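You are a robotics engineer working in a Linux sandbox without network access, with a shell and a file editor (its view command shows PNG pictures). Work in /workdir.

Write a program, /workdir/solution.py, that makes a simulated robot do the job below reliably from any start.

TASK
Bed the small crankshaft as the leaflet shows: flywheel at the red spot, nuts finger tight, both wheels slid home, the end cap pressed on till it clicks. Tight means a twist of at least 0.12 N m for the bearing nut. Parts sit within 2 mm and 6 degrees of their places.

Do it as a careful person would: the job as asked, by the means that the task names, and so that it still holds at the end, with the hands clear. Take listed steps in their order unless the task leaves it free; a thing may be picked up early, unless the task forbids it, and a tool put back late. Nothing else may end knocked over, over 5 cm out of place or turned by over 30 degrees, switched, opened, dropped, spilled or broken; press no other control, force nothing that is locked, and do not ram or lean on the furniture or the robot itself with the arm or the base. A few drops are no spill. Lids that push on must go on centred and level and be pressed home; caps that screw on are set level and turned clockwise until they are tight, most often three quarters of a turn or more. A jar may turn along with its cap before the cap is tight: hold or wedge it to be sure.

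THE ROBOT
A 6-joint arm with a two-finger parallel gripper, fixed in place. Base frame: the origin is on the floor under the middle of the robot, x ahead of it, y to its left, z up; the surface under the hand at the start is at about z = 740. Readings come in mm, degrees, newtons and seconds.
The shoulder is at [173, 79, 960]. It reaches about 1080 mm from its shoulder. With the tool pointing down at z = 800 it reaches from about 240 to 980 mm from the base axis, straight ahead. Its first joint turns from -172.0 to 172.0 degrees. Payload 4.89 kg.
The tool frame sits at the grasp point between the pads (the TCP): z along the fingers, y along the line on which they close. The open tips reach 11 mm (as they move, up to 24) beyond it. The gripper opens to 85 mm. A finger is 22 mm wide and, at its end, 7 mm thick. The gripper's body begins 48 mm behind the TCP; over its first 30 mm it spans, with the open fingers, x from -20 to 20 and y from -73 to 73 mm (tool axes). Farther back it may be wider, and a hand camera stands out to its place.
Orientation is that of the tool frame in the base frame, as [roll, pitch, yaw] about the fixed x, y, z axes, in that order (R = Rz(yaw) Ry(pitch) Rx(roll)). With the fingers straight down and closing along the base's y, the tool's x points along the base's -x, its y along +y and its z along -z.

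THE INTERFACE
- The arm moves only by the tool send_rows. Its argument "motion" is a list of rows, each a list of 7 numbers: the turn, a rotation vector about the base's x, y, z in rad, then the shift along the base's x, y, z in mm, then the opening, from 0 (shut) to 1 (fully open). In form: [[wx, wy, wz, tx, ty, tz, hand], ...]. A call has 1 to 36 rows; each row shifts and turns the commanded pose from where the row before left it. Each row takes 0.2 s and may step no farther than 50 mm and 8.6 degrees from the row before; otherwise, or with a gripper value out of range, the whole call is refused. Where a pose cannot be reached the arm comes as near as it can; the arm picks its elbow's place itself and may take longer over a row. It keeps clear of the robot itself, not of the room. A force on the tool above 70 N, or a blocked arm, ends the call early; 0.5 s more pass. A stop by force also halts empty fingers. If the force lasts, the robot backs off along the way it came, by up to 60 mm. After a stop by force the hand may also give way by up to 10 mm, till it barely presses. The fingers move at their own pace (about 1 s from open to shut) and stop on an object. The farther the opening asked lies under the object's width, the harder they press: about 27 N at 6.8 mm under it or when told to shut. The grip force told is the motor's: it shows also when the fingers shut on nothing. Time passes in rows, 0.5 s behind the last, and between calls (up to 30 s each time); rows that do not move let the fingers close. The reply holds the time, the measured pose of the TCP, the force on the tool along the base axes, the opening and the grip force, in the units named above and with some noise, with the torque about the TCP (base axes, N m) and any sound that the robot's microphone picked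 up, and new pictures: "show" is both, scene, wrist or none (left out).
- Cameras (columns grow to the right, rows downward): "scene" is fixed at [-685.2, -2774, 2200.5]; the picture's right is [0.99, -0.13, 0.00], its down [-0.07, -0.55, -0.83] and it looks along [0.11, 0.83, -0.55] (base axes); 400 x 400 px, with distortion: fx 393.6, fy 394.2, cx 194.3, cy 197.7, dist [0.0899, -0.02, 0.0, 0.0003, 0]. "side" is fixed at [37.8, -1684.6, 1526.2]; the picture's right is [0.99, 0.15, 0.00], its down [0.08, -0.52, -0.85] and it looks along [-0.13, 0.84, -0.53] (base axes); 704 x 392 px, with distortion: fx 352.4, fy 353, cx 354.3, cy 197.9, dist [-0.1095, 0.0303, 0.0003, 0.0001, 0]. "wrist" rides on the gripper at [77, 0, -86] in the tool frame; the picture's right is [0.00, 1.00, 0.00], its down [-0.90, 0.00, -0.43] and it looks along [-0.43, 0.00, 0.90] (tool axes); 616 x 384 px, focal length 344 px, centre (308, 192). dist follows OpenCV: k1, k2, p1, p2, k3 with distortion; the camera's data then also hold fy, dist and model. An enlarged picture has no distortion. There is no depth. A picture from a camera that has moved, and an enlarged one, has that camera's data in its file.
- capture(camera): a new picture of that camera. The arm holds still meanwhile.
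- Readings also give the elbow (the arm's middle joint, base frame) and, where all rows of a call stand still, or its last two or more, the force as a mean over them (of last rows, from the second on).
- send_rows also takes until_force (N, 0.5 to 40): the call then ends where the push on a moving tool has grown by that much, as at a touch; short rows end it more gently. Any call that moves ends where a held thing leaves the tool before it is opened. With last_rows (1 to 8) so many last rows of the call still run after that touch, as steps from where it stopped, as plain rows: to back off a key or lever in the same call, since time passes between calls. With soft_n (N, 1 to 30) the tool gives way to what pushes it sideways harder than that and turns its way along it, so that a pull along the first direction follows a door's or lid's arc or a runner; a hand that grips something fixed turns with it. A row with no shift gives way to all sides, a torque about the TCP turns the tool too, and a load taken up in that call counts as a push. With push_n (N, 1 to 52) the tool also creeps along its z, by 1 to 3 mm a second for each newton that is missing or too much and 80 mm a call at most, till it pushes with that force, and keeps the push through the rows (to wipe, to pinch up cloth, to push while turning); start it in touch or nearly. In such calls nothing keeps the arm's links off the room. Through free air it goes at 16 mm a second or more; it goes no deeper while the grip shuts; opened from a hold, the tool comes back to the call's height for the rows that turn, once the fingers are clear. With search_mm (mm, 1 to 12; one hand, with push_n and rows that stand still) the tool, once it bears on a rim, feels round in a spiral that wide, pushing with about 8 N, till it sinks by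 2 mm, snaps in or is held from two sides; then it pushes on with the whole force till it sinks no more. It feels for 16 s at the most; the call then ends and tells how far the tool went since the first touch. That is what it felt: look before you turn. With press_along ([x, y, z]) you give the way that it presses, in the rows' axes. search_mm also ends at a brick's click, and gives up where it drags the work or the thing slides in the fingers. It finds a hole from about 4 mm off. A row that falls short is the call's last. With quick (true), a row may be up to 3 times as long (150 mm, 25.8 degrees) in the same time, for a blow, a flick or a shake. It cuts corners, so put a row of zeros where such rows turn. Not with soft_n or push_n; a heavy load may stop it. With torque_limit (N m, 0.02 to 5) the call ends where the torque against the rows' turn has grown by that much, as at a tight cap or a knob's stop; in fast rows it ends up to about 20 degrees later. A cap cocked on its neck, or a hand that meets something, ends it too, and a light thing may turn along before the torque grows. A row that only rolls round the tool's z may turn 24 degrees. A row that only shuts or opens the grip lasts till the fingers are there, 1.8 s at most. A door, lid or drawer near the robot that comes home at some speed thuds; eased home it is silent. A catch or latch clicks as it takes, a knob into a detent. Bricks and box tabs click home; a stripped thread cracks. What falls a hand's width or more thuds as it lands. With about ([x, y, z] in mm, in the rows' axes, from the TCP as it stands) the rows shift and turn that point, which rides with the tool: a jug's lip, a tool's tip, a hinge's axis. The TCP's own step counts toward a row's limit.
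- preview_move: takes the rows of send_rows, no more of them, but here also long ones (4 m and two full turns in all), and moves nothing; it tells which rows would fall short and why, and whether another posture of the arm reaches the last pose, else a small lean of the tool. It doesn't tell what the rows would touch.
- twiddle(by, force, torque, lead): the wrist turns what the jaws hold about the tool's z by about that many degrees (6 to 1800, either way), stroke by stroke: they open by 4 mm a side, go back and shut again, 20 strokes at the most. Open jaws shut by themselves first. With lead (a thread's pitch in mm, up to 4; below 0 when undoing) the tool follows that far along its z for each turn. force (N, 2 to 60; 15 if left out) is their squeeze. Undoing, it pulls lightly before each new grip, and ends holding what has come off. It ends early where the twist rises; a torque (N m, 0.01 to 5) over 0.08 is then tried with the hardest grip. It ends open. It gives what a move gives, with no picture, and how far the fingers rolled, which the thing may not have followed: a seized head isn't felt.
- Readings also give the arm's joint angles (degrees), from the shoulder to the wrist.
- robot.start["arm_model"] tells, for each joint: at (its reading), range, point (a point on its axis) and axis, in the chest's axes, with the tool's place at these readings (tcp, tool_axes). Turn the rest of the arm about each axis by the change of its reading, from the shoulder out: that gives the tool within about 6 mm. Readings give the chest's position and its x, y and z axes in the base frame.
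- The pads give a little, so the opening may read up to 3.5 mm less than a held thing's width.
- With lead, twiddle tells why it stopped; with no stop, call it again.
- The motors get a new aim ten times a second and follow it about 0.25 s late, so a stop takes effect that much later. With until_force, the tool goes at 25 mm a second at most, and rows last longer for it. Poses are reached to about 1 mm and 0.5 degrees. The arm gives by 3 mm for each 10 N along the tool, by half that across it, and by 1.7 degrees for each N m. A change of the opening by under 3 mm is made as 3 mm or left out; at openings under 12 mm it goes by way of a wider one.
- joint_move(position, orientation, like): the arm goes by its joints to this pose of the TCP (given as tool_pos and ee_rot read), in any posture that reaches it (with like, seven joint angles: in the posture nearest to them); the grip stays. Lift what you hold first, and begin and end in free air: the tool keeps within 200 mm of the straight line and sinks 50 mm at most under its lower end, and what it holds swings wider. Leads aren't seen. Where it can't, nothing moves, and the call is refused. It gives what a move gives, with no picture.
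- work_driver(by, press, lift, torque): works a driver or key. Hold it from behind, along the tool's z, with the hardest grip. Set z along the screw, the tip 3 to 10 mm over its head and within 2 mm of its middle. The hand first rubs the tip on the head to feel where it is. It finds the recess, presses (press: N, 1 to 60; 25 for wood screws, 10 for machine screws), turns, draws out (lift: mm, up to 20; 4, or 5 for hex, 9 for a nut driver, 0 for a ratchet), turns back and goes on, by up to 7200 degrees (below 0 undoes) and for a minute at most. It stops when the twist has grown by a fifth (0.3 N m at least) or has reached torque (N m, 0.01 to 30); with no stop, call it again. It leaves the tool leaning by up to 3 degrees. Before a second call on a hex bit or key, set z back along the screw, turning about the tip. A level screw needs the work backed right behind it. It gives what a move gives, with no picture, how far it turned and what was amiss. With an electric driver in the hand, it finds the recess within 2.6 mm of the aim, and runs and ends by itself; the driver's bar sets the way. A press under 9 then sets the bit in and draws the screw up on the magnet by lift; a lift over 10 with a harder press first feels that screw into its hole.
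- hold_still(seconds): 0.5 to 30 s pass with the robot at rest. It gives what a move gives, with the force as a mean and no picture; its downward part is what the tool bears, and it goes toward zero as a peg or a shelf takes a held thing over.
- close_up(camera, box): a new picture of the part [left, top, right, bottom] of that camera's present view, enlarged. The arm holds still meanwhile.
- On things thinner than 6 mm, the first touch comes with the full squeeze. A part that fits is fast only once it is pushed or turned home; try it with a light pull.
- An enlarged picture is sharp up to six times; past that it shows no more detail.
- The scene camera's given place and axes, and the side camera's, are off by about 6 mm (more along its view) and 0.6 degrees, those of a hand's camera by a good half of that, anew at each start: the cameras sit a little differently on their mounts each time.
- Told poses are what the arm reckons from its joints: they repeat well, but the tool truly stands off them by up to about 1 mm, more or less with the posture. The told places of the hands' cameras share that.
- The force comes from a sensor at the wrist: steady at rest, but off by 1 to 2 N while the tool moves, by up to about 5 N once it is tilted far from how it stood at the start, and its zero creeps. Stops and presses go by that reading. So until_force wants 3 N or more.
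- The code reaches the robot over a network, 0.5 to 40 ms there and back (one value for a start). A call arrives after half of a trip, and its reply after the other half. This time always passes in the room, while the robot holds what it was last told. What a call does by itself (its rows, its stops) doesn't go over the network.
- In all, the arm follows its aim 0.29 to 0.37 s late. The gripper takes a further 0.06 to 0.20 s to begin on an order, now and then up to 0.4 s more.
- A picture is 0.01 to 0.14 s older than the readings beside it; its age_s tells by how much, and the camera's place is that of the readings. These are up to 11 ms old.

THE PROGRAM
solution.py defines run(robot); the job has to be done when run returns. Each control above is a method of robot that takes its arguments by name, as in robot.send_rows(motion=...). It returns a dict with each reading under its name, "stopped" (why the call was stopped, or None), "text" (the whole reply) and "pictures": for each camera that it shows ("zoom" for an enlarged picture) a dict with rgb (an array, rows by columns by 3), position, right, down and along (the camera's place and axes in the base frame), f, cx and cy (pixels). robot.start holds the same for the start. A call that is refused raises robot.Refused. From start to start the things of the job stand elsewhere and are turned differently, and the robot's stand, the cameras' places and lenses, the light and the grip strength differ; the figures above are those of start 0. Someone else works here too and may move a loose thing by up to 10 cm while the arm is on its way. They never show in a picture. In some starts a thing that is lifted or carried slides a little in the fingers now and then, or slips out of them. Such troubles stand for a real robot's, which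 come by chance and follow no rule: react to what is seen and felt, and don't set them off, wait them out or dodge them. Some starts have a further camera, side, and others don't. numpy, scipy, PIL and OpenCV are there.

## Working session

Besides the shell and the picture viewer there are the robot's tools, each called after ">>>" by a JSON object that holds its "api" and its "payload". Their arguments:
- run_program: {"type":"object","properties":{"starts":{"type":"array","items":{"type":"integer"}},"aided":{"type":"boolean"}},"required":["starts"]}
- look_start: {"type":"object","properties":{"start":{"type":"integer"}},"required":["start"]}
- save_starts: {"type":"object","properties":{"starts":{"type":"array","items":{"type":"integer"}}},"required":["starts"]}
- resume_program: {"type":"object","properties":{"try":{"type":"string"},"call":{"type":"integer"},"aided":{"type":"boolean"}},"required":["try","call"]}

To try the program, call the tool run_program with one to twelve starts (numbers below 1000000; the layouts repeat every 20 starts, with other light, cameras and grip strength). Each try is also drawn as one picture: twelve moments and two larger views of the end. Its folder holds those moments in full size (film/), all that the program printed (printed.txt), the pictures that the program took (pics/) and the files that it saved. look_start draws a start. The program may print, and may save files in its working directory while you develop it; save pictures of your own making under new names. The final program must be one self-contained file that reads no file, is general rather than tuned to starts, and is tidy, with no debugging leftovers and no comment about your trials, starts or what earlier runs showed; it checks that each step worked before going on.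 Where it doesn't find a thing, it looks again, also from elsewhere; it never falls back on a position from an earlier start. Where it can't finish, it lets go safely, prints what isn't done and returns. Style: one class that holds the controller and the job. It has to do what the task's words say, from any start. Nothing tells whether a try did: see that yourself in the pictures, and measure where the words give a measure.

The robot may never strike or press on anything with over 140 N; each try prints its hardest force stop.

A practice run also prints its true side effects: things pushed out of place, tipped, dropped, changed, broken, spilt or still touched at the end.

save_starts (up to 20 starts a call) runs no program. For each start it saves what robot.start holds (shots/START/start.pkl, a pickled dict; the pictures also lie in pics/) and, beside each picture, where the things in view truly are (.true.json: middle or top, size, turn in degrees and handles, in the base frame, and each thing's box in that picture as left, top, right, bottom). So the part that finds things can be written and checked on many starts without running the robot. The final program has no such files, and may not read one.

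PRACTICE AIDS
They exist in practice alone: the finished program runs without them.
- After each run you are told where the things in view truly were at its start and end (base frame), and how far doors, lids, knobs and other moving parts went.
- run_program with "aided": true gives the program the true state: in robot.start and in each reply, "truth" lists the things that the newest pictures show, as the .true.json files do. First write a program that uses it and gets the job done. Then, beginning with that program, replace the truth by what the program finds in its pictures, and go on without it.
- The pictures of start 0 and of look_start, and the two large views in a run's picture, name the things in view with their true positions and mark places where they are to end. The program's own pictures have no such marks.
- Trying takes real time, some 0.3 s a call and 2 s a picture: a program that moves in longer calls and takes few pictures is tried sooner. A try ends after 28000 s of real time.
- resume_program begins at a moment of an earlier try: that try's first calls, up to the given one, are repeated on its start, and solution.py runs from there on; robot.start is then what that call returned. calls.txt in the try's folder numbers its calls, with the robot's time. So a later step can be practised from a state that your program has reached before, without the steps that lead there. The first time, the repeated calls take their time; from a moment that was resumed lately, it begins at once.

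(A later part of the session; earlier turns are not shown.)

```bash
cd /workdir; cat src/b_arm.py src/c_map.py
```

```text
def camera_pose(shot):
    pose = frame(*shot['position'])
    pose[:3, :3] = Rotation.from_matrix(np.transpose([shot['right'], shot['down'], shot['along']])).as_matrix()
    return pose


# ---------------------------------------------------------------- the job

class CrankshaftFitter:
    """Finds the kit, keeps a model of what is on the table, and puts the parts together."""

    def __init__(self, robot):
        self.robot = robot
        self.reading = robot.start
        self.aim = self.tool()                   # the pose that the arm was last told
        self.opening = min(85.0, self.reading['width'])
        self.start_shot = robot.start['pictures']['wrist']
        self.told_mount = inv(self.aim) @ camera_pose(self.start_shot)
        self.mount = self.told_mount             # the camera's pose in the tool frame
        self.table = TABLE_Z
        self.table_tint = None
        self.base = None
        self.things = []
        self.free_spots = []
        self.first_views = []                    # pictures of the table before anything was taken
        self.first_parts = []                    # and the parts as they lay then
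        self.held = None
        self.astray = None                       # where to seek a part that is not where it was
        self.failed = []                         # tool poses at which a grip has failed
        self.heard = ''

    # ---- moving

    def tool(self):
        return frame(*self.reading['tool_pos'], *self.reading['ee_rot'][::-1])

    def send(self, rows, **options):
        """Runs the rows; gives the reason if they were cut short."""
        for first in range(0, len(rows), 36):
            self.reading = self.robot.send_rows(motion=rows[first:first + 36], **options)
            self.heard += str(self.reading.get('heard') or '')
            if self.reading['stopped']:
                break
        return self.reading['stopped']

    def move(self, goal, step=40.0, settle=0, **options):
        """Goes straight to a pose; tells whether nothing stopped the arm."""
        distance, angle = way_between(self.aim, goal, None)
        poses = [self.aim] + way_between(self.aim, goal, int(max(distance / step, angle / 8)) + 1) + [goal] * settle
        stopped = self.send([[*np.radians(turn_between(a, b)).tolist(), *(b - a)[:3, 3].tolist(), self.opening / 85]
                             for a, b in zip(poses, poses[1:])], **options)
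        short = norm((self.tool() - goal)[:3, 3]) > 12
        self.aim = self.tool() if stopped or short else goal
        self.mind_the_grip(poses[0])
        return not (stopped or short)

    def mind_the_grip(self, since):
        """Notes if the part in the hand has slipped out on the way from that pose."""
        if self.held and self.reading['width'] < self.held.width - 5:
            gone = (self.tool() - since)[:3, 3]
            self.lose(self.held, self.tool()[:3, 3] - gone * min(0.5, 60 / max(norm(gone), 1)))

    def lose(self, part, point):
        self.forget(part)
        self.held, self.astray = None, point

    def reach(self, goal, within=1.4, step=40.0):
        """Goes to a pose through free air, and takes up what the arm falls short of it."""
        arrived = self.move(goal, step, settle=2)
        for _ in range(2):
            askew = norm(turn_between(goal, self.tool())) > 1
            if arrived and (askew or norm((goal - self.tool())[:3, 3]) > within):
                self.aim = self.tool() if askew else placed(goal, self.tool()[:3, 3])
                arrived = self.move(goal, settle=2)
        return arrived

    def shift(self, by, **options):
        return self.move(moved(self.aim, by), **options)

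    def set_opening(self, opening):
        self.opening = float(np.clip(opening, 0, 85))
        self.send([[0.0] * 6 + [self.opening / 85]])

    def cloud(self, around, radius, skip=()):
        """Points on everything near a place, thinned out away from it."""
        points = np.vstack([np.zeros((0, 3))] + [
            carry(thing.pose, thing.shape.skin) for thing in self.things
            if thing is not self.held and not any(thing is other for other in skip)
            and norm((thing.pose[:3, 3] - around)[:2]) < radius + thing.shape.size])
        points = points[norm((points - around)[:, :2], axis=1) < radius]
        grain = np.array([1, 5, 12])[np.digitize(norm(points - around, axis=1), (55, 170))]
        return points[np.unique(np.c_[np.round(points / grain[:, None]), grain], axis=0, return_index=True)[1]]

    def room(self, tool, boxes, cloud):
        """The least gap between these boxes of the hand and the cloud or the table."""
        return min(lowest(tool, boxes) - self.table, arm_gap(tool, boxes, cloud, self.table))

    def bulk(self):
        """The boxes that the hand and what it holds take up."""
        if not self.held:
            return hand_boxes(self.opening)
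        return np.vstack([hand_boxes(self.held.width), box_round(self.held, self.held.in_hand)])

    def travel(self, goal):
        """Goes to a pose over the top of whatever is in the way."""
        middle, boxes = (self.aim + goal)[:3, 3] / 2, self.bulk()
        distance, angle = way_between(self.aim, goal, None)
        cloud = self.cloud(middle, distance / 2 + 350)
        wanted = min(18.0, self.room(self.aim, boxes, cloud) - 1, self.room(goal, boxes, cloud) - 1)
        for height in [None, *np.arange(min(self.aim[2, 3], goal[2, 3]), self.table + 420, 20)]:
            ends = [end if height is None else self.raised(end, height) for end in (self.aim, goal)]
            way = way_between(*ends, int(max(distance / 14, angle / 6)) + 1)
            if all(self.room(pose, boxes, cloud) > (wanted if distance < 40 else 18) for pose in way):
                break
        for pose in (*ends, goal):
            if max(way_between(self.aim, pose, None)) > 0.05:
                last = max(way_between(pose, goal, None)) <= 0.05
                if not (self.reach if last else self.move)(pose) and self.reading['stopped']:
                    self.shift(40 * Z)
                    return False
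        return norm((self.tool() - goal)[:3, 3]) < 5

    def raised(self, tool, height):
        """The pose lifted to that height, and drawn in if the arm would not reach it there."""
        tool = moved(tool, Z * max(0, height - tool[2, 3]))
        inward = -unit((tool[:3, 3] - SHOULDER) * (1, 1, 0))
        while height > 0 and posture(tool).spare < 4 and norm(tool[:2, 3]) > 600:
            tool = moved(tool, 4 * inward)
        return tool

    # ---- looking

    def view_of(self, shot):
        tool = placed(camera_pose(shot) @ inv(self.told_mount), self.tool()[:3, 3])
        return Bag(image=cv2.GaussianBlur(np.float32(shot['rgb']), (0, 0), 0.7), maps=None, tool=tool,
                   pose=tool @ self.mount, f=shot['f'], centre=np.array([shot['cx'], shot['cy']]),
                   hand=hand_things(tool, self.reading['width']))

    def picture(self, target=None, height=None):
        """A wrist picture; with a target, enlarged to show so many mm from top to bottom round it."""
        if target is None:
            return self.view_of(self.robot.capture(camera='wrist')['pictures']['wrist'])
        lens = self.start_shot
        size = np.array(lens['rgb'].shape[1::-1])
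        seen = carry(inv(self.tool() @ self.mount), target)
        span = size * np.clip(height * lens['f'] / seen[2] / size[1], 0.25, 1)
        corner = (lens['f'] * seen[:2] / seen[2] + (lens['cx'], lens['cy']) - span / 2).clip(0, size - span)
        box = np.rint(np.r_[corner, corner + span]).astype(int).tolist()
        return self.view_of(self.robot.close_up(camera='wrist', box=box)['pictures']['zoom'])

    def viewpoint(self, target, distance, yaw, slant, above=10.0):
        """The tool pose that sees the target at a slant from upright, so far above the picture's middle."""
        tool = frame(yaw=yaw, pitch=CAMERA_TILT - above - slant) @ DOWN
        eye = target + distance * frame(yaw=yaw, pitch=-slant)[:3, 2]
        return placed(tool, eye - tool[:3, :3] @ self.mount[:3, 3])

    def look_from(self, poses, target=None, height=None):
        """Takes a picture from the first of these poses that the arm can get to."""
        for pose in poses:
            if reachable(pose) and self.room(pose, self.bulk(), self.cloud(pose[:3, 3], 280)) > 15:
                if self.travel(pose):
                    return self.picture(target, height)
        return None

    # ---- finding the base

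    def green_patch(self, view):
        """The middle of the largest green patch, if that is large enough for the base."""
        labels, count = ndimage.label(ndimage.binary_opening(tints(view.image)[..., 2] > 0.11, iterations=2))
        if not count:
            return None
        rows, columns = np.nonzero(labels == np.bincount(labels.ravel())[1:].argmax() + 1)
        points = on_level(view, np.c_[columns, rows], self.table + 30)
        area = (norm(points - view.pose[:3, 3], axis=1) ** 2).sum() / view.f ** 2
        return np.median(points, axis=0) if area > 4000 and norm(points.mean(0)[:2]) < 1000 else None

    def find_base(self):
        self.move(self.raised(self.aim, self.table + 400))
        for bearing in (0, -35, 35, -70, 70, -105, 105):
            self.move(frame(yaw=bearing) @ frame(480, 0, self.table + 450) @ DOWN, settle=2)
            middle = self.green_patch(self.picture())
            for _ in range(2 if middle is not None else 0):
                view = self.look_from(self.viewpoint(middle, 390, heading(middle), slant) for slant in (10, 20, 0, 30))
                middle = view and self.green_patch(view)
                if middle is None:
                    break
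                base = self.base_in(view, middle)
                if base:
                    return base
        raise RuntimeError('the base was not found')

    def base_in(self, view, middle):
        poses = [frame(*middle[:2], self.table, yaw) for yaw in range(0, 180, 3)]
        pose = sweep([view], SHAPES['base'], poses, 28, 2)[0][1]
        ends = [pose, pose @ frame(yaw=180)]
        greenness = [pick_pixels(tints(view.image)[..., 2], project(view, carry(end, RED_SPOT))) for end in ends]
        base = Bag(kind='base', shape=SHAPES['base'], pose=ends[int(np.argmin(greenness))], fitted=False, stand=None)
        share = fit([view], base, (5, 5, 5, 0, 0, 3), reaches=(5, 4, 3, 2, 2))
        return base if share > 0.55 and min(greenness) < -0.15 else None

    def calibrate(self):
        """Fits the base's pose and the camera's mount together, from all round the base and from the pads."""
        yaw, target = heading(self.base.pose[:2, 0]), carry(self.base.pose, (0, 0, 60))
        yaw = heading(target) + wrap(yaw - heading(target), 180)
        self.set_opening(60)
        views = []
        for turn, slant, distance in ((0, 20, 300), (-90, 20, 250), (0, 45, 280), (90, 20, 250), (40, 0, 240)):
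            poses = (self.viewpoint(target, distance, yaw + turn * share, slant * share, 5)
                     for share in (1, 0.8, 0.6, 0.4))
            views.append(self.look_from(poses, target, 190))
        pads = self.picture(carry(self.tool(), (11, 0, 3)), 62)
        anchors = [(pads, Bag(shape=pad_shape(self.reading['width']), pose=pads.tool))]
        views = [view for view in views if view]
        share = fit(views, self.base, (10, 10, 10, 0, 0, 5), reaches=(8, 6, 4, 3, 2, 2, 1.5, 1.2, 1, 0.8, 0.6), anchors=anchors)
        self.mount = inv(pads.tool) @ pads.pose
        self.table = self.base.pose[2, 3]
        return share > 0.6

    def survey_views(self):
        """Pictures of the whole table round the base."""
        self.set_opening(85)
        yaw = heading(self.base.pose[:2, 0])
        yaw = heading(self.base.pose[:2, 3]) + wrap(yaw - heading(self.base.pose[:2, 3]), 180)
        views = []
        for row, x in enumerate((-210, 0, 210)):
            for y in (-280, 0, 280)[::1 - 2 * (row % 2)]:
                target = carry(placed(frame(yaw=yaw), self.base.pose[:3, 3]), (x, y, 0))
                views.append(self.look_from(self.viewpoint(target, 410 / np.cos(np.radians(slant)), yaw, slant)
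                                            for slant in (0, 8, -8, 16, -16, 24, -24, 32)))
        return [view for view in views if view]

    # ---- mapping the table

    def cover(self, views):
        """A grid on the table, where it shows something not yet known, and where it is bare."""
        xs, ys = np.meshgrid(np.arange(-380, 420, 2.0), np.arange(-560, 621, 2.0), indexing='ij')
        cells = carry(self.base.pose, np.stack([xs, ys, np.full(xs.shape, 9.5)], -1))
        seen, covered = np.zeros((2, *xs.shape))
        known = [thing for thing in self.things if thing is not self.held]
        for view in views:
            pixels = project(view, cells)
            shown = in_picture(view, pixels) & ~pick_pixels(silhouette(view, known + view.hand, 2.0), pixels)
            seen += shown
            covered += shown & pick_pixels(foreground(view, self.table_tint), pixels)
        return cells, covered > 0.6 * seen, covered < 0.4 * seen

    def patches(self, views):
        """The points of each patch of the table that is covered by something not yet known."""
        cells, covered, _ = self.cover(views)
        labels, count = ndimage.label(ndimage.binary_opening(covered, np.ones((2, 2))), np.ones((3, 3)))
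        sizes = np.bincount(labels.ravel(), minlength=count + 1)
        return [cells[labels == k] for k in range(1, count + 1) if sizes[k] >= 14]

    def add(self, kind, model, pose):
        """Enters a thing in the map. A part may be on a stand, and may have to be drawn off a certain way."""
        self.things.append(Bag(kind=kind, shape=model, pose=pose, fitted=False, stand=None, way_off=None))
        return self.things[-1]

    def forget(self, thing):
        self.things = [other for other in self.things if other is not thing]

    def add_pillar(self, kind, points, height):
        middle = np.r_[points.mean(0)[:2], self.table]
        return self.add(kind, pillar_shape(points - middle, height), frame(*middle))

    def map_fixtures(self, views):
        """Finds the leaflet, the room's edge, the rack, and the parts that wait on stands."""
        self.table_tint = np.median(np.vstack([tints(v.image)[:200:4, ::4, 1:].reshape(-1, 2) for v in views]), 0)
        self.map_leaflet(views)
        for patch in self.patches(views):
            if norm(np.ptp(patch, axis=0)) > 350 or norm(patch.mean(0) - self.base.pose[:3, 3]) > 520:
                for piece in np.unique(patch[:, :2] // 150, axis=0):
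                    self.add_pillar('surroundings', patch[(patch[:, :2] // 150 == piece).all(1)],
                                    330 if norm(np.ptp(patch, axis=0)) > 350 else 60)
        for kind in STANDS:
            self.map_stand(views, kind)
        pose = self.find_upright(views, SHAPES['rack'], 15.0)
        if pose is not None:
            self.add('rack', SHAPES['rack'], pose)
        cells, _, bare = self.cover(views)
        clear = ndimage.distance_transform_edt(np.pad(bare, 1))[1:-1, 1:-1] * 2 > 62
        self.free_spots = [np.r_[cell[:2], self.table] for cell in cells[::12, ::12][clear[::12, ::12]]]

    def map_stand(self, views, kind):
        """Finds the stand of this kind of part, with the part on it or else bare."""
        stand, height = STANDS[kind]
        pose = self.find_upright(views, joined(SHAPES[kind], stand), height)
        if pose is not None:
            part = self.add(kind, SHAPES[kind], pose)
            part.stand, part.way_off = self.add('stand', stand, pose), -pose[:3, :3] @ WAYS_ON.get(kind, -Z)
        elif (pose := self.find_upright(views, stand, height)) is not None:
            self.add('stand', stand, pose)

    def map_leaflet(self, views):
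        """Finds the leaflet by the straight edge that it turns to the base."""
        for patch in self.patches(views):
            if len(patch) > 5000 and min(cv2.minAreaRect(np.float32(patch[:, :2]))[1]) > 80:
                facing = heading(patch.mean(0) - self.base.pose[:3, 3])
                fronts = []
                for yaw in facing + np.arange(-45, 45, 0.5):
                    local = carry(frame(yaw=-yaw), patch)
                    front = np.percentile(local[:, 0], 0.3)
                    fronts.append(((local[:, 0] < front + 8).sum(), yaw, front, local[local[:, 0] < front + 16, 1]))
                _, yaw, front, along = max(fronts, key=lambda each: each[0])
                ends = np.percentile(along, (0.3, 99.7))
                if 300 < np.ptp(ends) < 500:
                    self.add('leaflet', leaflet_shape(np.ptp(ends) + 6),
                             frame(yaw=yaw) @ frame(front, ends.mean(), self.table))

    def find_upright(self, views, model, height):
        """The pose of something that stands square to the base with its origin at that height."""
        points = np.vstack([np.zeros((0, 3)), *self.patches(views)])
        tiles, counts = np.unique(np.round(points[:, :2] / 50), axis=0, return_counts=True)
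        for turn in (0, 180, 90, -90):
            guesses = []
            for x, y in 50 * tiles[counts > 15]:
                pose = frame(x, y, self.table + height, heading(self.base.pose[:2, 0]) + turn)
                near = sorted((view for view in views if in_picture(view, project(view, pose[:3, 3]), 25)),
                              key=lambda view: norm(view.pose[:3, 3] - pose[:3, 3]))[:3]
                guesses += [(*sweep(near, model, [pose], 27, 1.5)[0], near)] if near else []
            best = None
            for _, pose, near in sorted(guesses, key=lambda guess: -guess[0])[:4]:
                thing = Bag(shape=model, pose=pose)
                share = fit(near, thing, (3, 3, 0.3, 0, 0, 1), self.things)
                if share > 0.62 and (best is None or share > best[0]):
                    best = share, thing.pose
            if best:
                return best[1]
        return None
```

```bash
cd /workdir; cat src/d_parts.py src/e_plan.py
```

```text
    # ---- finding the loose parts

    def look_at(self, points, height, best_slant=20, earlier=()):
        """A near picture of these points, from where few of them are hidden and unlike the earlier views."""
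        target = points.mean(0)
        points = points[::len(points) // 60 + 1]
        near = [(inv(thing.pose), thing.shape.faces) for thing in self.things if thing is not self.held
                and 1 < norm(thing.pose[:3, 3] - target) < 150 + thing.shape.size]
        options = []
        for yaw, slant, distance in itertools.product(range(0, 360, 30), (20, 5, 35, 50), (200, 250, 320)):
            pose = self.viewpoint(target, distance, yaw + heading(self.base.pose[:2, 0]), slant)
            if reachable(pose):
                eye = carry(pose, self.mount[:3, 3])
                hidden = np.any([screened(carry(back, points), carry(back, eye), faces) for back, faces in near]
                                + [np.zeros(len(points), bool)], axis=0)
                alike = sum(max(0, unit(eye - target) @ unit(view.pose[:3, 3] - target) - 0.75) for view in earlier)
                options.append((8 * hidden.mean() + 16 * alike + abs(slant - best_slant) / 20 + distance / 100
                                + way_between(self.aim, pose, None)[1] / 200, pose))
        return self.look_from([pose for _, pose in sorted(options, key=lambda option: option[0])], target, height)

    def recognise(self, view, patch):
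        """The part that best explains the picture at this patch, if any does."""
        radius = np.clip(norm(np.ptp(patch, axis=0)) / 3.5, 9, 30)
        missing = [kind for kind in RESTS if kind not in STANDS and self.lacks(kind)]
        best, best_merit = None, 3
        for kind in missing:
            for turn, height, period in RESTS[kind]:
                yaws = np.arange(0, period or 1, min(8, 130 / SHAPES[kind].size))
                poses = [frame(*patch.mean(0)[:2], self.table + height, yaw) @ turn for yaw in yaws]
                for _, pose in sweep([view], SHAPES[kind], poses, radius, 1)[:3]:
                    part = Bag(kind=kind, shape=SHAPES[kind], pose=pose)
                    share = fit([view], part, (3, 3, 0.5, 0, 0, 6), self.things, (1.5, 1.2, 0.8, 0.8))
                    covered = pick_pixels(silhouette(view, [part], 1), project(view, patch)).mean()
                    worth = merit([view], part, self.things) * covered ** 3 if share > 0.55 else 0
                    if worth > best_merit:
                        best, best_merit = part, worth
        return best

    def map_parts(self, views):
        """Takes a near look at everything on the table that is not yet known."""
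        patches = self.patches(views)
        while patches:
            patches.sort(key=lambda patch: -norm(patch.mean(0) - self.aim[:3, 3]))
            patch = patches.pop()
            size = norm(np.ptp(patch, axis=0))
            wanted = size < 260 and any(self.lacks(kind) for kind in RESTS if kind not in STANDS)
            view = self.look_at(patch, np.clip(size + 45, 75, 170)) if wanted else None
            if view is None:
                self.add_pillar('unknown', patch, 40)
            for _ in range(4 if view else 0):
                rest = [each for each in self.patches([view]) if len(each) > 22
                        and norm(each[:, None, :] - patch[::len(patch) // 40 + 1], axis=2).min() < 5]
                if not rest:
                    break
                part = self.recognise(view, max(rest, key=len))
                if part:
                    self.add(part.kind, part.shape, part.pose)
                else:
                    self.add_pillar('unknown', max(rest, key=len), 30)

    def lacks(self, kind):
        return sum(thing.kind == kind for thing in self.things) < COUNTS[kind]

    def loose(self, kind):
        return [thing for thing in self.things if thing.kind == kind and not thing.fitted]

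    def find_again(self, step, point, quickly):
        """Looks for a part that was last known to be near the point, wherever and however it now lies."""
        kind = step.kind
        self.set_opening(85)
        if quickly and kind not in STANDS:
            self.look_round(point)
        if self.lacks(kind):
            self.search_table(kind, point)
        for first in [part for part in self.first_parts if part.kind == kind and kind in STANDS]:
            self.search_space(kind, carry(first.pose, first.shape.skin), 1)
        self.search_space(kind, carry(self.base.pose @ step.place, SHAPES[kind].skin), 4)

    def look_round(self, point):
        """Brings the map up to date round a place where something may have been moved or dropped."""
        point, views = np.r_[point[:2], self.table], []
        self.set_opening(85)
        for turn in (-50, 50):
            views.append(self.look_from(self.viewpoint(point, distance, heading(point) + turn * share, slant)
                                        for share in (1, 0.5) for distance in (380, 330) for slant in (15, 28, 0, -15)))
        self.remap([view for view in views if view])

    def remap(self, views):
        """Forgets the loose things that have gone from these pictures, and finds those that are new."""
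        loose = [thing for thing in self.things if thing.kind in (*TWINS, 'unknown')]
        for thing in [thing for thing in loose if not thing.fitted and not thing.stand]:
            seen = bare = 0
            for view in views:
                others = [other for other in self.things if other is not thing] + view.hand
                spot = silhouette(view, [thing]) & ~silhouette(view, others)
                seen, bare = seen + spot.sum(), bare + (spot & ~foreground(view, self.table_tint)).sum()
            if seen > 100 and (bare > 0.7 * seen or thing.kind == 'unknown'):
                self.forget(thing)
        self.map_parts(views)

    def novelties(self, pairs):
        """The points of each piece of space that is filled by something that the map lacks.

        pairs are the first views of the table, each with a new one from the same place.
        """
        grid = np.stack(np.meshgrid(*(np.arange(*span, 4.0) for span in ((-380, 420), (-560, 620), (3, 132))),
                                    indexing='ij'), -1)
        cells = carry(self.base.pose, grid)
        parts = [thing for thing in self.things if thing.kind in TWINS]
        fixtures = [thing for thing in self.things if thing.kind in ('base', 'stand', 'rack', 'leaflet')]
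        seen, filled = np.zeros((2, *grid.shape[:3]), np.int8)
        for old, view in pairs:
            was = silhouette(view, self.first_parts, 3)
            blind = was & silhouette(view, fixtures, 2) | silhouette(view, parts + view.hand, 2.5)
            new = foreground(view, self.table_tint) & (differences(old, view) | was) & ~blind
            new = ndimage.binary_dilation(ndimage.binary_opening(new, np.ones((2, 2))), iterations=2)
            pixels = project(view, cells)
            shown = in_picture(view, pixels) & pick_pixels(new | ~blind, pixels)
            shown &= carry(inv(view.pose), cells)[..., 2] < pick_pixels(depths(view, fixtures), pixels) + 2
            seen += shown
            filled += shown & pick_pixels(new, pixels)
        filled = (filled >= 2) & (filled > 0.75 * seen)
        labels, count = ndimage.label(ndimage.binary_dilation(filled), np.ones((3, 3, 3)))
        cells, labels = cells[filled], labels[filled]
        return [cells[labels == k] for k in np.nonzero(np.bincount(labels) >= 10)[0]]

    def search_table(self, kind, point):
        """Takes the first pictures of the table again, and looks into what has changed since."""
        self.things = [thing for thing in self.things if thing.kind != 'unknown']
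        pairs = [(old, view) for old in self.first_views if (view := self.look_from([old.tool]))]
        spaces = [space for space in self.novelties(pairs) if norm(np.ptp(space[:, :2], axis=0)) > 0.7 * SHAPES[kind].size]
        spaces.sort(key=lambda space: (norm((space.mean(0) - point)[:2]) + 60) / len(space))
        guards = [self.add_pillar('unknown', space, space[:, 2].max() - self.table) for space in spaces]
        for space in spaces[:5]:
            self.search_space(kind, space, 10)
        for guard in guards:
            self.forget(guard)
        self.remap([view for _, view in pairs])

    def search_space(self, kind, points, lots):
        """Looks from three sides for a missing part in the space that these points fill."""
        if not self.lacks(kind):
            return
        model, views = SHAPES[kind], []
        low = points[points[:, 2] < points[:, 2].min() + 2 * model.size]
        for slant in (15, 40, 40):
            view = self.look_at(low, max(70, 2.8 * model.size, norm(np.ptp(low, axis=0))), slant, views)
            views += [view] if view else []
        others = [thing for thing in self.things if thing.kind != 'unknown']
        for poses in itertools.islice(likely_poses(kind, points), lots if len(views) > 1 else 0):
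            part = coarse_to_fine(views, model, poses, others)
            if part.share > 0.6 and support(views, part, others)[0] > 0.35 * support(views, part)[1]:
                if part.merit > 100 or self.could_lie(part):
                    self.add(kind, model, part.pose)
                    return

    def could_lie(self, part):
        """Whether a part could lie so: sunk into nothing, and borne by something."""
        cloud = self.cloud(part.pose[:3, 3], part.shape.size + 10, self.loose('unknown'))
        height = box_round(part, part.pose)[0, 0, 2] - self.table
        return height > -3 and overlap(part.shape, part.pose, cloud) < 4 and (
            height < 3 or overlap(part.shape, moved(part.pose, -5 * Z), cloud) > 2)

    # ---- choosing a grip

    def ways_out(self, part, cloud):
        """The shifts that best take a part clear of the cloud, so that it can go straight up from there."""
        if part.way_off is not None:
            return [36 * part.way_off]
        cloud = cloud[norm((cloud - part.pose[:3, 3])[:, :2], axis=1) < part.shape.size + 70]
        ways, rubs = [HOVER * Z], []
        ways += [far * frame(yaw=heading(part.pose[:2, 1]) + yaw, pitch=-rise)[:3, 0]
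                 for rise, far in ((50, 55), (5, 36), (5, 70)) for yaw in range(0, 360, 45)]
        for way in ways:
            path = [far * unit(way) for far in np.arange(3, norm(way), 4)] + [way + up * Z for up in range(0, 100, 6)]
            rubs.append(sum(max(0, overlap(part.shape, moved(part.pose, shift), cloud) - 1.5) for shift in path))
            if rubs == [0]:
                break
        return [way for way, rub in zip(ways, rubs) if rub < min(rubs) + 1][:6]

    def grips(self, part):
        """Ways to close on the part as it lies: cost, tool pose, width and the opening to come with."""
        known = set()
        for grip, twin, side in itertools.product(GRIPS[part.kind], TWINS[part.kind], SIDES):
            across, spot = side * (part.pose @ twin)[:3, :3] @ grip.axis, carry(part.pose @ twin, grip.point)
            name = tuple(np.round(np.r_[across, spot, grip.depth, grip.width], 2))
            most_level = np.abs(part.pose[2, :3] @ np.array(TWINS[part.kind])[:, :3, :3] @ grip.axis).min()
            if abs(across[2]) > min(0.6, most_level + 0.13) or name in known:
                continue
            known.add(name)
            down = unit(across * across[2] - Z)
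            upright, face = frame(*spot), carry(part.pose @ twin, grip.face)
            upright[:3, :3] = np.c_[np.cross(across, down), across, down]
            lever = abs((spot - part.pose[:3, 3]) @ upright[:3, 0])
            for lean in np.arange(-60, 61, 7.5):
                leaning = upright @ frame(pitch=lean) @ frame(z=grip.depth - tip_length(grip.width))
                lift = max(0, self.table + 1.5 - lowest(leaning, hand_boxes(grip.width)))
                if lift > 9 or not reachable(leaning):
                    continue
                blind = 0 if part.way_off is None else max(0, -leaning[:3, 0] @ part.way_off)
                again = sum(norm(way_between(leaning, other, None)) < 12 for other in self.failed)
                for aside in (0, -4, 4, -8, 8):
                    tool = moved(leaning, lift * Z + aside * upright[:3, 0])
                    firmness = purchase(carry(inv(tool), face), grip.width)
                    effort = grip.cost + lever / 12 + strain(leaning) + 3 * blind + 1.5 * again + abs(aside) / 3
                    for margin, more in ((12, 0), (8, 1.2), (5, 3)) if firmness > 1.3 else ():
                        yield effort + more + max(0, 3 - firmness), tool, grip.width, min(grip.width + margin, 85)

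    def least_gap(self, poses, opening, cloud):
        """How far, up to 4 mm, the hand stays clear of the cloud at these poses; 0 if it comes too near."""
        least, boxes = 4.0, hand_boxes(opening)
        for pose in poses:
            least = min(least, arm_gap(pose, boxes, cloud, self.table))
            if least < 0.8:
                return 0.0
        return least

    def gap_for(self, part, tool, width, opening, cloud, ways):
        """How far the hand stays clear as it comes to the part and goes off with it, and by which of the ways."""
        hover = tool @ frame(z=-HOVER)
        way_in = [tool @ frame(z=-back) for back in (0, 8, 18, 35)] + [moved(hover, up * Z) for up in (0, 30, 60)]
        own = carry(part.pose, part.shape.skin)
        if not reachable(hover, 2) or any(box_distance(carry(inv(pose), own), hand_boxes(opening)) < 1 for pose in way_in):
            return 0.0, None
        coming = self.least_gap(way_in, opening, cloud)
        for way in ways if coming else ():
            way_out = [moved(tool, share * way) for share in (0, 0.15, 0.35, 0.65, 1)] + [moved(tool, way + 30 * Z)]
            going = reachable(way_out[-2], 2) and self.least_gap(way_out, width, cloud)
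            if going:
                return min(coming, going), way
        return 0.0, None

    def berth(self, in_hand, width, goals, cloud, most_lean, way=-Z, entry=10.0, slack=0.0):
        """The best tool pose that brings a part so held to one of the goals, if there is one.

        A grip is chosen with no slack, so that there is some to give once the part is in the hand.
        """
        tools = [goal @ inv(in_hand) for goal in goals]
        tools = [tool for tool in tools if lean_of(tool) < most_lean + 10 * slack and reachable(tool, 8 - 6 * slack)
                 and reachable(moved(tool, -(entry + 12) * way), 2 - 2 * slack)]
        for tool in sorted(tools, key=strain):
            poses = [(moved(tool, -far * way), width) for far in np.arange(0, entry + 13, 9)]
            poses += [(tool @ frame(z=-back), width + RELEASE) for back in (0, 10, 25, 45)]
            if all(self.room(pose, hand_boxes(each), cloud) > 0.7 - 2 * slack for pose, each in poses):
                return tool
        return None

    def berth_on_base(self, step, in_hand, width, base_pose, cloud, slack=0.0):
        """The tool pose at which a part so held is let go on the base."""
        goal = base_pose @ moved(step.place, -step.early * step.way)
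        if step.kind == 'nut' and norm(in_hand[:2, 3]) > 1 + slack:
            return None
        return self.berth(in_hand, width, [goal @ twin for twin in step.twins], cloud, step.most_lean,
                          base_pose[:3, :3] @ step.way, step.entry - step.early, slack)

    def open_spots(self, part):
        """A few free spots, apart from each other, that are handy and have room round them; and what is near each."""
        tree, options = KDTree(self.cloud(self.base.pose[:3, 3], 900, [part])[:, :2]), []
        for spot in self.free_spots:
            gap = tree.query(spot[:2])[0]
            if gap > 45 + part.shape.size:
                awkward = abs(norm((spot - SHOULDER)[:2]) - 480) - 2 * min(gap, 110 + part.shape.size)
                options.append((awkward + norm(spot - part.pose[:3, 3]) / 4, spot))
        spots = []
        for _, spot in sorted(options, key=lambda option: option[0]):
            if len(spots) < 5 and all(norm(spot - other) > 100 for other in spots):
                spots.append(spot)
        return [(spot, self.cloud(spot, 400, [part])) for spot in spots]

    def can_tip(self, step, part, pose):
        """Whether the part, if it lay so, could be gripped for the next quarter turn that it needs."""
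        turns = quarter_turns(step, pose)
        rests = [rest[0] @ twin for rest in RESTS[part.kind] for twin in TWINS[part.kind]
                 if quarter_turns(step, rest[0]) < turns]
        ghost = Bag(kind=part.kind, shape=part.shape, pose=pose, way_off=None)
        cloud = self.cloud(pose[:3, 3], 400, [part])
        return not turns or any(
            min(lean_of(rest @ inv(pose) @ tool) for rest in rests) < 48
            and self.gap_for(ghost, tool, width, opening, cloud, [HOVER * Z])[0]
            for _, tool, width, opening in self.grips(ghost) if lean_of(tool) > 40 and opening > min(width + 10, 84))

    def table_berths(self, step, part, turns, most_lean):
        """A function that finds a tool pose at which to put the part down so that it needs so many quarter turns."""
        rests = [(turn, height) for turn, height, _ in RESTS[part.kind] if quarter_turns(step, turn) == turns]
        spots, tippable = self.open_spots(part), {}

        def find(in_hand, width, slack=0.0):
            for (k, (turn, height)), fall in itertools.product(enumerate(rests), (0.5, 4) if turns else (0.5,)):
                twins = [twin for twin in TWINS[part.kind]
                         if lean_of(turn @ twin @ inv(in_hand)) < most_lean + 10 * slack]
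                twins = sorted(twins, key=lambda twin: lean_of(turn @ twin @ inv(in_hand)))[:2]
                low = [lowest(frame(z=height + fall) @ turn @ twin @ inv(in_hand), hand_boxes(width)) for twin in twins]
                for spot, cloud in spots if max(low, default=-9) > 0.7 - 2 * slack else ():
                    tools = []
                    for yaw in range(0, 360, 45):
                        rest = frame(*spot + height * Z, yaw) @ turn
                        tool = self.berth(in_hand, width, [moved(rest, fall * Z) @ twin for twin in twins], cloud,
                                          most_lean, slack=slack)
                        tools += [(strain(tool), (*spot, yaw, k), rest, tool)] if tool is not None else []
                    for _, name, rest, tool in sorted(tools, key=lambda each: each[0]):
                        if name not in tippable:
                            tippable[name] = self.can_tip(step, part, rest)
                        if tippable[name]:
                            return tool
            return None
        return find

    def choose_grip(self, part, berth_for):
        """The easiest grip on the part for which berth_for(in_hand, width) finds a pose to let it go at."""
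        cloud, best, berths = self.cloud(part.pose[:3, 3], 400, [part]), None, {}
        ways = self.ways_out(part, cloud)
        for cost, tool, width, opening in sorted(self.grips(part), key=lambda option: option[0]):
            if best and cost >= best.cost:
                break
            in_hand, name = inv(tool) @ part.pose, tool.tobytes()
            gap, way = self.gap_for(part, tool, width, opening, cloud, ways) if berths.get(name, True) else (0, None)
            if gap and not (best and cost + 4 / gap - 1 >= best.cost):
                berths[name] = name in berths or berth_for(in_hand, width) is not None
                if berths[name]:
                    best = Bag(part=part, cost=cost + 4 / gap - 1, in_hand=in_hand, width=width, opening=opening,
                               way_out=way)
        return best

    def plan(self, step):
        """A grip that brings a part to its place, or else to a free spot and nearer to its way up.

        With the second kind comes the function that finds the tool pose at that spot.
        Parts that have fallen on the base are taken first, as they may be in the way.
        """
        parts = self.loose(step.kind)
        cloud = self.cloud(carry(self.base.pose, step.place[:3, 3]), 400, parts)
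        on_base = lambda in_hand, width: self.berth_on_base(step, in_hand, width, self.base.pose, cloud)
        ranks = [((np.abs(carry(inv(self.base.pose), part.pose[:3, 3])[:2]) > (55, 120)).any(),
                  quarter_turns(step, part.pose)) for part in parts]
        for rank in sorted(set(ranks)):
            group, turns = [part for part, own in zip(parts, ranks) if own == rank], rank[1]
            for fewer, most_lean in [(None, None)] * (turns < 2) + [(1, 48)] * (turns > 0) + [(0, 62), (1, 62)]:
                options = []
                for part in group:
                    aside = None if fewer is None else self.table_berths(step, part, turns - fewer, most_lean)
                    grip = self.choose_grip(part, aside or on_base)
                    options += [(grip, aside)] if grip else []
                if options:
                    return min(options, key=lambda option: option[0].cost
                               + norm((option[0].part.pose - self.base.pose)[:3, 3]) / 1000)
        return None, None
```

```bash
cd /workdir; cat src/f_work.py; cat dev/x3.py
```

```text
    # ---- taking and letting go

    def still_there(self, part):
        """Looks for the part from where the hand is, and corrects its pose."""
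        view = self.picture(part.pose[:3, 3], np.clip(2.6 * part.shape.size, 70, 190))
        others = [thing for thing in self.things if thing is not part]
        if part.stand:
            both = Bag(shape=joined(part.shape, part.stand.shape), pose=part.pose)
            fit([view], both, (1.5, 1.5, 0.3, 0, 0, 0.5), [thing for thing in others if thing is not part.stand],
                (2, 1.2, 0.8, 0.8))
            along = np.abs(both.pose[:3, 1])
            seen = best_fit([view], part.shape, [both.pose], 0.2 + np.r_[along, 0, 0, 0], others, (1.2, 0.8))
        else:
            turned = [placed(frame(yaw=yaw) @ part.pose, part.pose[:3, 3]) for yaw in range(-16, 17, 4)]
            guesses = [part.pose] + [pose for _, pose in sweep([view], part.shape, turned, 12, 1)[:2]]
            seen = best_fit([view], part.shape, guesses, (1.5, 1.5, 0.3, 0, 0, 3), others)
        if seen.share > 0.55:
            part.pose = seen.pose
        return seen.share > 0.55

    def take(self, grip):
        """Tries to pick the part up."""
        part, planned = grip.part, grip.part.pose @ inv(grip.in_hand)
        self.set_opening(grip.opening)
        self.failed.append(planned)
        if not self.travel(planned @ frame(z=-HOVER)):
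            return
        if not self.still_there(part):
            self.lose(part, part.pose[:3, 3])
            return
        tool = part.pose @ inv(grip.in_hand)
        if norm(way_between(planned, tool, None)) > 4:
            self.failed.pop()
            return
        self.reach(tool @ frame(z=-32), 0.8)
        if self.move(tool, step=5, settle=2, until_force=8):
            self.set_opening(0)
            if -4 < self.reading['width'] - grip.width < 3.2:
                off = (inv(self.tool()) @ part.pose - grip.in_hand)[:3, 3] * (1, 0, 1)
                part.in_hand, part.width, self.held = moved(grip.in_hand, off), grip.width, part
                may_be_caught = not part.stand and box_round(part, part.pose)[0, 0, 2] > self.table + 3
                self.shift(grip.way_out, step=12, **({'until_force': 25} if may_be_caught else {}))
                part.stand = part.way_off = None
                self.failed.pop()
                return
            self.set_opening(grip.opening)
        self.move(tool @ frame(z=-HOVER))
        if not self.still_there(part):
            self.lose(part, part.pose[:3, 3])

    def let_go(self, way=-Z):
        """Takes the push along that way off the part, opens, and draws the hand back."""
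        part, self.held = self.held, None
        pushed = (self.aim - self.tool())[:3, 3] @ way
        if pushed > 1:
            self.shift(-pushed * way, settle=1)
        part.pose = self.tool() @ part.in_hand
        self.set_opening(part.width + RELEASE)
        self.move(self.aim @ frame(z=-45), step=15)

    def see_held(self):
        """Finds how far the part has slid down in the fingers, or swung round between them."""
        part, model, tool = self.held, HELD_SHAPES[self.held.kind], self.tool()
        pose, pivot = tool @ part.in_hand, frame(z=tip_length(part.width) - 5)
        view = self.picture(pose[:3, 3], np.clip(2.8 * part.shape.size, 55, 150))
        aside = unit(np.cross(tool[:3, 1], Z))
        down = np.cross(aside, tool[:3, 1])
        swings = (0,) if part.kind == 'nut' else range(-30, 31, 3)
        swung = [tool @ pivot @ frame(pitch=swing) @ inv(pivot) @ part.in_hand for swing in swings]
        guesses = (sweep([view], model, swung, 10, 0.5, (down,))[:3]
                   + sweep([view], model, [pose], 10, 0.5, (down,))
                   + sweep([view], model, swung, 8, 1, (down, aside))[:2])
        options = []
        for guess in [pose] + [guess for _, guess in guesses]:
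            seen = best_fit([view], model, [guess], (0.3, 0.2, 1, 0.1, 0.4, 0.1), (), (1.5, 1.2, 0.8, 0.6),
                            np.c_[aside, tool[:3, 1], down])
            slide = (seen.pose - pose)[:3, 3]
            doubt = (min(0.09, 0.02 * norm(turn_between(pose, seen.pose))) + min(0.12, 0.04 * abs(slide @ aside))
                     + 0.005 * norm(slide))
            options.append((seen.share - doubt, seen.pose))
        part.in_hand = inv(tool) @ max(options, key=lambda option: option[0])[1]

    def put_aside(self, berth_for):
        """Puts the part in the hand down on a free spot, at the tool pose that berth_for gives."""
        part = self.held
        self.travel(self.raised(self.aim, self.table + 120))
        if not self.held:
            return
        self.see_held()
        tool = berth_for(part.in_hand, part.width, slack=1)
        if tool is None or not self.travel(moved(tool, 15 * Z)):
            self.set_down()
        elif self.held:
            self.move(moved(tool, -1.2 * Z), step=3, settle=1, until_force=5)
            if self.held:
                self.let_go()
                part.pose = at_rest(part.kind, tool @ part.in_hand, self.table)

    def set_down(self):
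        """Lowers whatever is in the hand onto a free spot, just as it hangs, and lets it go."""
        part = self.held
        for spot, cloud in self.open_spots(part) if part else ():
            tool = moved(self.aim, spot - carry(self.aim, part.in_hand[:3, 3]))
            tool = moved(tool, Z * (self.table + 12 - lowest(tool, self.bulk())))
            if reachable(tool) and self.room(tool, self.bulk(), cloud) > 5 and self.travel(tool) and self.held:
                self.shift(-25 * Z, step=2.5, settle=1, until_force=5)
                if self.held:
                    self.let_go()
                    self.lose(part, spot)
            if not self.held:
                return

    def fetch(self, step):
        """Gets a part for the step into the hand, held so that it can go to its place."""
        searches = dead_ends = 0
        for _ in range(20):
            if self.astray is not None:
                point, self.astray = self.astray, None
                self.find_again(step, point, quickly=not searches and not dead_ends)
                searches += 1
            grip, berth_for = self.plan(step)
            if grip:
                self.take(grip)
                if self.held and berth_for:
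                    self.put_aside(berth_for)
                if self.held:
                    return
            elif dead_ends < 2:
                dead_ends += 1
                self.astray = self.base.pose[:3, 3]
                for part in self.loose(step.kind):
                    self.lose(part, part.pose[:3, 3])
            else:
                break
        raise RuntimeError(f'no {step.kind} could be found and picked up')

    # ---- putting on

    def way_on(self, step):
        return self.base.pose[:3, :3] @ step.way

    def base_in_view(self, view):
        """The base's pose as this picture shows it, which takes up the arm's error hereabouts."""
        others = [thing for thing in self.things if thing.fitted]
        others += [Bag(shape=self.held.shape, pose=view.tool @ self.held.in_hand)] if self.held else []
        seen = best_fit([view], self.base.shape, [self.base.pose], (0.6, 0.6, 0.4, 0, 0, 0.1), others)
        return seen.pose if seen.share > 0.5 else self.base.pose

    def offer(self, step):
        """Brings the part before its place and looks; gives the tool pose at which it is on, if there is one."""
        part, place = self.held, carry(self.base.pose, step.place[:3, 3])
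        cloud = self.cloud(place, 400)
        tool = self.berth_on_base(step, part.in_hand, part.width, self.base.pose, cloud, slack=1)
        if tool is None or not self.travel(moved(tool, -(step.entry - step.early + 16) * self.way_on(step))):
            return None
        if not self.held:
            return None
        self.see_held()
        base_pose = self.base_in_view(self.picture(place, 150))
        cloud = carry(base_pose @ inv(self.base.pose), cloud)
        return self.berth_on_base(step, part.in_hand, part.width, base_pose, cloud, slack=1)

    def slide_on(self, step, tool):
        """Brings the part to the tool pose along the step's way, and feels about where it catches."""
        way, entry = self.way_on(step), step.entry - step.early
        self.reach(moved(tool, -(entry + 3) * way), 0.3, 10)
        for attempt in range(5):
            short = (tool - self.tool())[:3, 3] @ way
            if not self.held or attempt and short < (1.5 if step.kind == 'pinion' else 3.5):
                return bool(self.held)
            if attempt in (1, 3):
                self.send([[0.0] * 6 + [self.opening / 85]] * 5, push_n=10 + 4 * attempt, press_along=way.tolist(),
                          search_mm=3)
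                self.aim = self.tool()
                self.mind_the_grip(self.aim)
            elif attempt < 4:
                self.shift((short + (1.5 if step.early else 5)) * way, step=2.5, settle=2, until_force=10)
        self.move(moved(tool, -(entry + 16) * way), step=5)
        return False

    def tighten(self, step, part):
        """Runs the nut down its stud; tells by how much it is then short of its seat, or None if it has gone."""
        self.held = None
        for _ in range(2):
            for _ in range(6):
                self.reading = self.robot.twiddle(by=1800, force=15, torque=NUT_TORQUE, lead=NUT_PITCH)
                if self.reading['stopped']:
                    break
            tight = 'torque asked' in str(self.reading['stopped'])
            round_nut = self.aim = self.tool()
            self.opening = self.reading['width']
            self.shift(45 * Z, step=15)
            short = self.inspect(step, part)
            if tight and (short is None or short < 2.5):
                return 0.0
            if short is None or short > 6 and not tight:
                return short
            if self.travel(moved(round_nut, 30 * Z)):
                self.move(round_nut, step=5, until_force=8)
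        self.shift(45 * Z, step=15)
        raise RuntimeError('a nut would not run down tight')

    def clicked(self):
        return 'snap' in self.heard or 'click' in self.heard

    def press_cap(self, way):
        """Presses the cap on, a little harder each time, till it clicks."""
        for _ in range(16):
            if self.clicked() or -np.array(self.reading['ft_force']) @ way > 50:
                break
            self.shift(2 * way, settle=2)

    def push_home(self, step, force):
        """Pushes a wheel or the cap along the shaft, with a fingertip on either side of the shaft's end."""
        way, half = self.way_on(step), -(SHAPES[step.kind].corners @ step.way).min()
        self.set_opening({'flywheel': 16, 'pinion': 14, 'end cap': 4}[step.kind])
        tool = frame(*step.place[:3, 3] - (half + 10.5) * step.way, heading(step.way), -15) @ DOWN
        start = moved(self.base.pose @ tool @ frame(z=5 - tip_length(self.opening)), -17 * way)
        if self.travel(start):
            self.shift((21 + force / 2) * way, step=2.5, settle=2, until_force=force)
            if step.kind == 'end cap':
                self.press_cap(way)
            self.move(start)

    def inspect(self, step, part):
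        """Looks at the part on the base, and tells by how much it is short of its place; None if it is not there.

        Unless it is seen to be home, it is looked at from three sides.
        """
        upright, way = step.way[2] != 0, self.way_on(step)
        others = [thing for thing in self.things if thing is not part]
        home, views, sights = self.base.pose @ step.place, [], []
        part.pose = home
        for slant in (45, 30, 15) if upright else (5, 35, 20):
            view = self.look_at(carry(home, part.shape.skin), 120, slant, views)
            if view:
                views.append(view)
                place = self.base_in_view(view) @ step.place
                poses = [moved(place, -short * way) @ frame(yaw=yaw) for short in np.arange(-1, step.entry, 1.5)
                         for yaw in (range(0, 60, 6) if step.kind == 'nut' else (0,))]
                seen = best_fit([view], part.shape, [pose for _, pose in sweep([view], part.shape, poses, 0.5, 0.5)[:3]],
                                np.r_[0.3 + 2 * np.abs(step.way), 1, 1, 3 if upright else 1], others, axes=place)
                if seen.share > 0.55:
                    sights.append(((place - seen.pose)[:3, 3] @ way, seen.pose))
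                    if sights[-1][0] < 1.3:
                        break
        if not sights:
            return None
        short, pose = sorted(sights, key=lambda sight: sight[0])[(len(sights) - 1) // 2]
        part.pose = moved(placed(pose, home[:3, 3]), -short * way)
        return short

    def release(self, step, part):
        """Lets the part go and pushes it home if need be; tells by how much it is short, or None if it has gone."""
        if step.kind == 'end cap':
            self.press_cap(self.way_on(step))
        if self.held:
            self.let_go(self.way_on(step))
        if step.kind == 'flywheel':
            self.push_home(step, 8)
        short = self.inspect(step, part)
        for force in (12, 20, 30) if step.kind in WAYS_ON else ():
            if short is not None and (short > 1.3 or step.kind == 'end cap' and not self.clicked()):
                self.push_home(step, force)
                short = self.inspect(step, part)
        return short

    def seat(self, step):
        """Finishes the step once the part is on, and checks it; tells whether the part is home."""
        part = self.held
        short = self.tighten(step, part) if step.kind == 'nut' else self.release(step, part)
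        if short is None:
            self.lose(part, part.pose[:3, 3])
        else:
            part.fitted, part.way_off = short < 2, -self.way_on(step)
        return part.fitted

    def install(self, step):
        """Fetches a part and puts it in its place; tries again, with a new grip if need be, where that fails."""
        misses = 0
        for _ in range(12):
            if not self.held:
                self.fetch(step)
                misses = 0
            self.heard = ''
            tool = self.offer(step)
            if tool is not None and self.slide_on(step, tool):
                if self.seat(step):
                    return
            elif self.held:
                misses += 1
                if tool is None or misses > 1:
                    self.put_aside(self.table_berths(step, self.held, 0, 62))
        raise RuntimeError(f'the {step.kind} would not go on')

    # ---- the whole job

    def get_ready(self):
        """Finds the base, and maps everything round it."""
        for _ in range(3):
            self.mount, self.things = self.told_mount, []
            self.base = self.find_base()
            self.things.append(self.base)
            if self.calibrate():
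                break
        else:
            raise RuntimeError('the base could not be measured')
        self.first_views = self.survey_views()
        self.map_fixtures(self.first_views)
        self.map_parts(self.first_views)
        self.first_parts = [Bag(**vars(thing)) for thing in self.things if thing.kind in (*TWINS, 'unknown')]

    def work(self):
        """Does the job, or as much of it as can be done, and ends with the hand empty and clear."""
        done = 0
        try:
            self.get_ready()
            for each in STEPS:
                self.install(each)
                done += 1
            print('The crankshaft is bedded, with all parts on.')
        except (RuntimeError, self.robot.Refused) as trouble:
            left = Counter(each.kind for each in STEPS[done:])
            print(f'Stopped: {trouble}. Not fitted:', ', '.join(f'{count} x {kind}' for kind, count in left.items()))
        self.set_down()
        self.travel(self.raised(self.aim, self.table + 300))


def run(robot):
    CrankshaftFitter(robot).work()


_log = open('log.txt', 'w')
import warnings; warnings.simplefilter('ignore')
def _show(T): return np.r_[T[:3,3], Rotation.from_matrix(T[:3,:3]).as_euler('xyz', degrees=True)[::-1]].round(1).tolist()
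def _L(s, *a): print(f"[{s.robot._n}]", *a, file=_log, flush=True)
def _wrap(name):
    f = getattr(CrankshaftFitter, name)
    def g(s, *a, **k):
        before = s.held.in_hand.copy() if s.held else None
        p0 = a[0].pose.copy() if name == 'still_there' else None
        old = list(s.things); n0 = s.robot._n
        if name == 'install' and a[0] is STEPS[0]: _pk.dump([Bag(**{**vars(v), 'maps': None}) for v in s.first_views], open('first.pk', 'wb'))
        if name in ('install', 'find_again'): _pk.dump({k: v for k, v in s.__dict__.items() if k not in ('robot', 'reading', 'send', 'first_views')}, open(f'state{n0}.pk', 'wb'))
        r = f(s, *a, **k)
        B = inv(s.base.pose)
        if name == 'plan': _L(s, '== plan', a[0].kind, r[0] and (_show(B @ r[0].part.pose), 'cost %.1f' % r[0].cost, 'in_hand', _show(r[0].in_hand), r[0].opening), 'ASIDE' if r[1] else '')
        elif name == 'still_there': _L(s, name, r, _show(inv(p0) @ a[0].pose))
        elif name == 'see_held': _L(s, name, (s.held.in_hand - before)[:3,3].round(1), turn_between(before, s.held.in_hand).round(1), 'w', s.reading['width'])
        elif name == 'base_in_view': _L(s, name, _show(B @ r)[:4])
        elif name == 'slide_on': _L(s, name, r, 'off', (B[:3,:3] @ (s.tool() - a[1])[:3,3]).round(1), 'F', (B[:3,:3] @ s.reading['ft_force']).round(0), 'calls', s.robot._n - n0, str(s.reading['stopped'])[:50])
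        elif name == 'inspect': _L(s, name, r if r is None else 'short %.1f' % r, _show(B @ a[1].pose))
        elif name == 'lose': _L(s, '!! lose', a[0].kind, carry(B, a[1]).round(), 'DROP' if before is not None else 'not held')
        elif name == 'novelties': _L(s, name, [(carry(B, p.mean(0)).round().tolist(), len(p)) for p in r])
        elif name in ('remap', 'map_parts', 'search_space', 'search_table'): _L(s, name, [(t.kind[:4], _show(B @ t.pose)) for t in s.things if not any(t is o for o in old)])
        elif name == 'install': pass
        elif name == 'offer': _L(s, name, r is not None and _show(B @ r))
        else: _L(s, name, r, str(s.reading['stopped'] or '')[:40], s.heard[-12:], _show(B @ s.tool())[:3])
        return r
    setattr(CrankshaftFitter, name, g)
for _n in 'install find_again plan still_there take see_held base_in_view offer slide_on tighten push_home press_cap inspect put_aside set_down map_parts search_space search_table novelties lose'.split():
    if hasattr(CrankshaftFitter, _n): _wrap(_n)


def _report(s):
    t = open('log.txt').read()
    print('drops', t.count('DROP'), 'moved', t.count('not held'), 'plans', t.count('== plan'), 'offerF', t.count('offer False'), 'slideF', t.count('slide_on False'))
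    _pk.dump((s.mount, [(t.kind, t.pose, None, t.shape.solids) for t in s.things]), open('map.pk', 'wb'))
    if 'truth' in s.robot.start and s.base:
        s.look_from(s.viewpoint(carry(s.base.pose, (0, 0, 60)), 380, heading(s.base.pose[:2, 3]), k) for k in (20, 35, 5))


def run(robot):
    s = CrankshaftFitter(robot)
    try: s.work()
    finally: _report(s)
```

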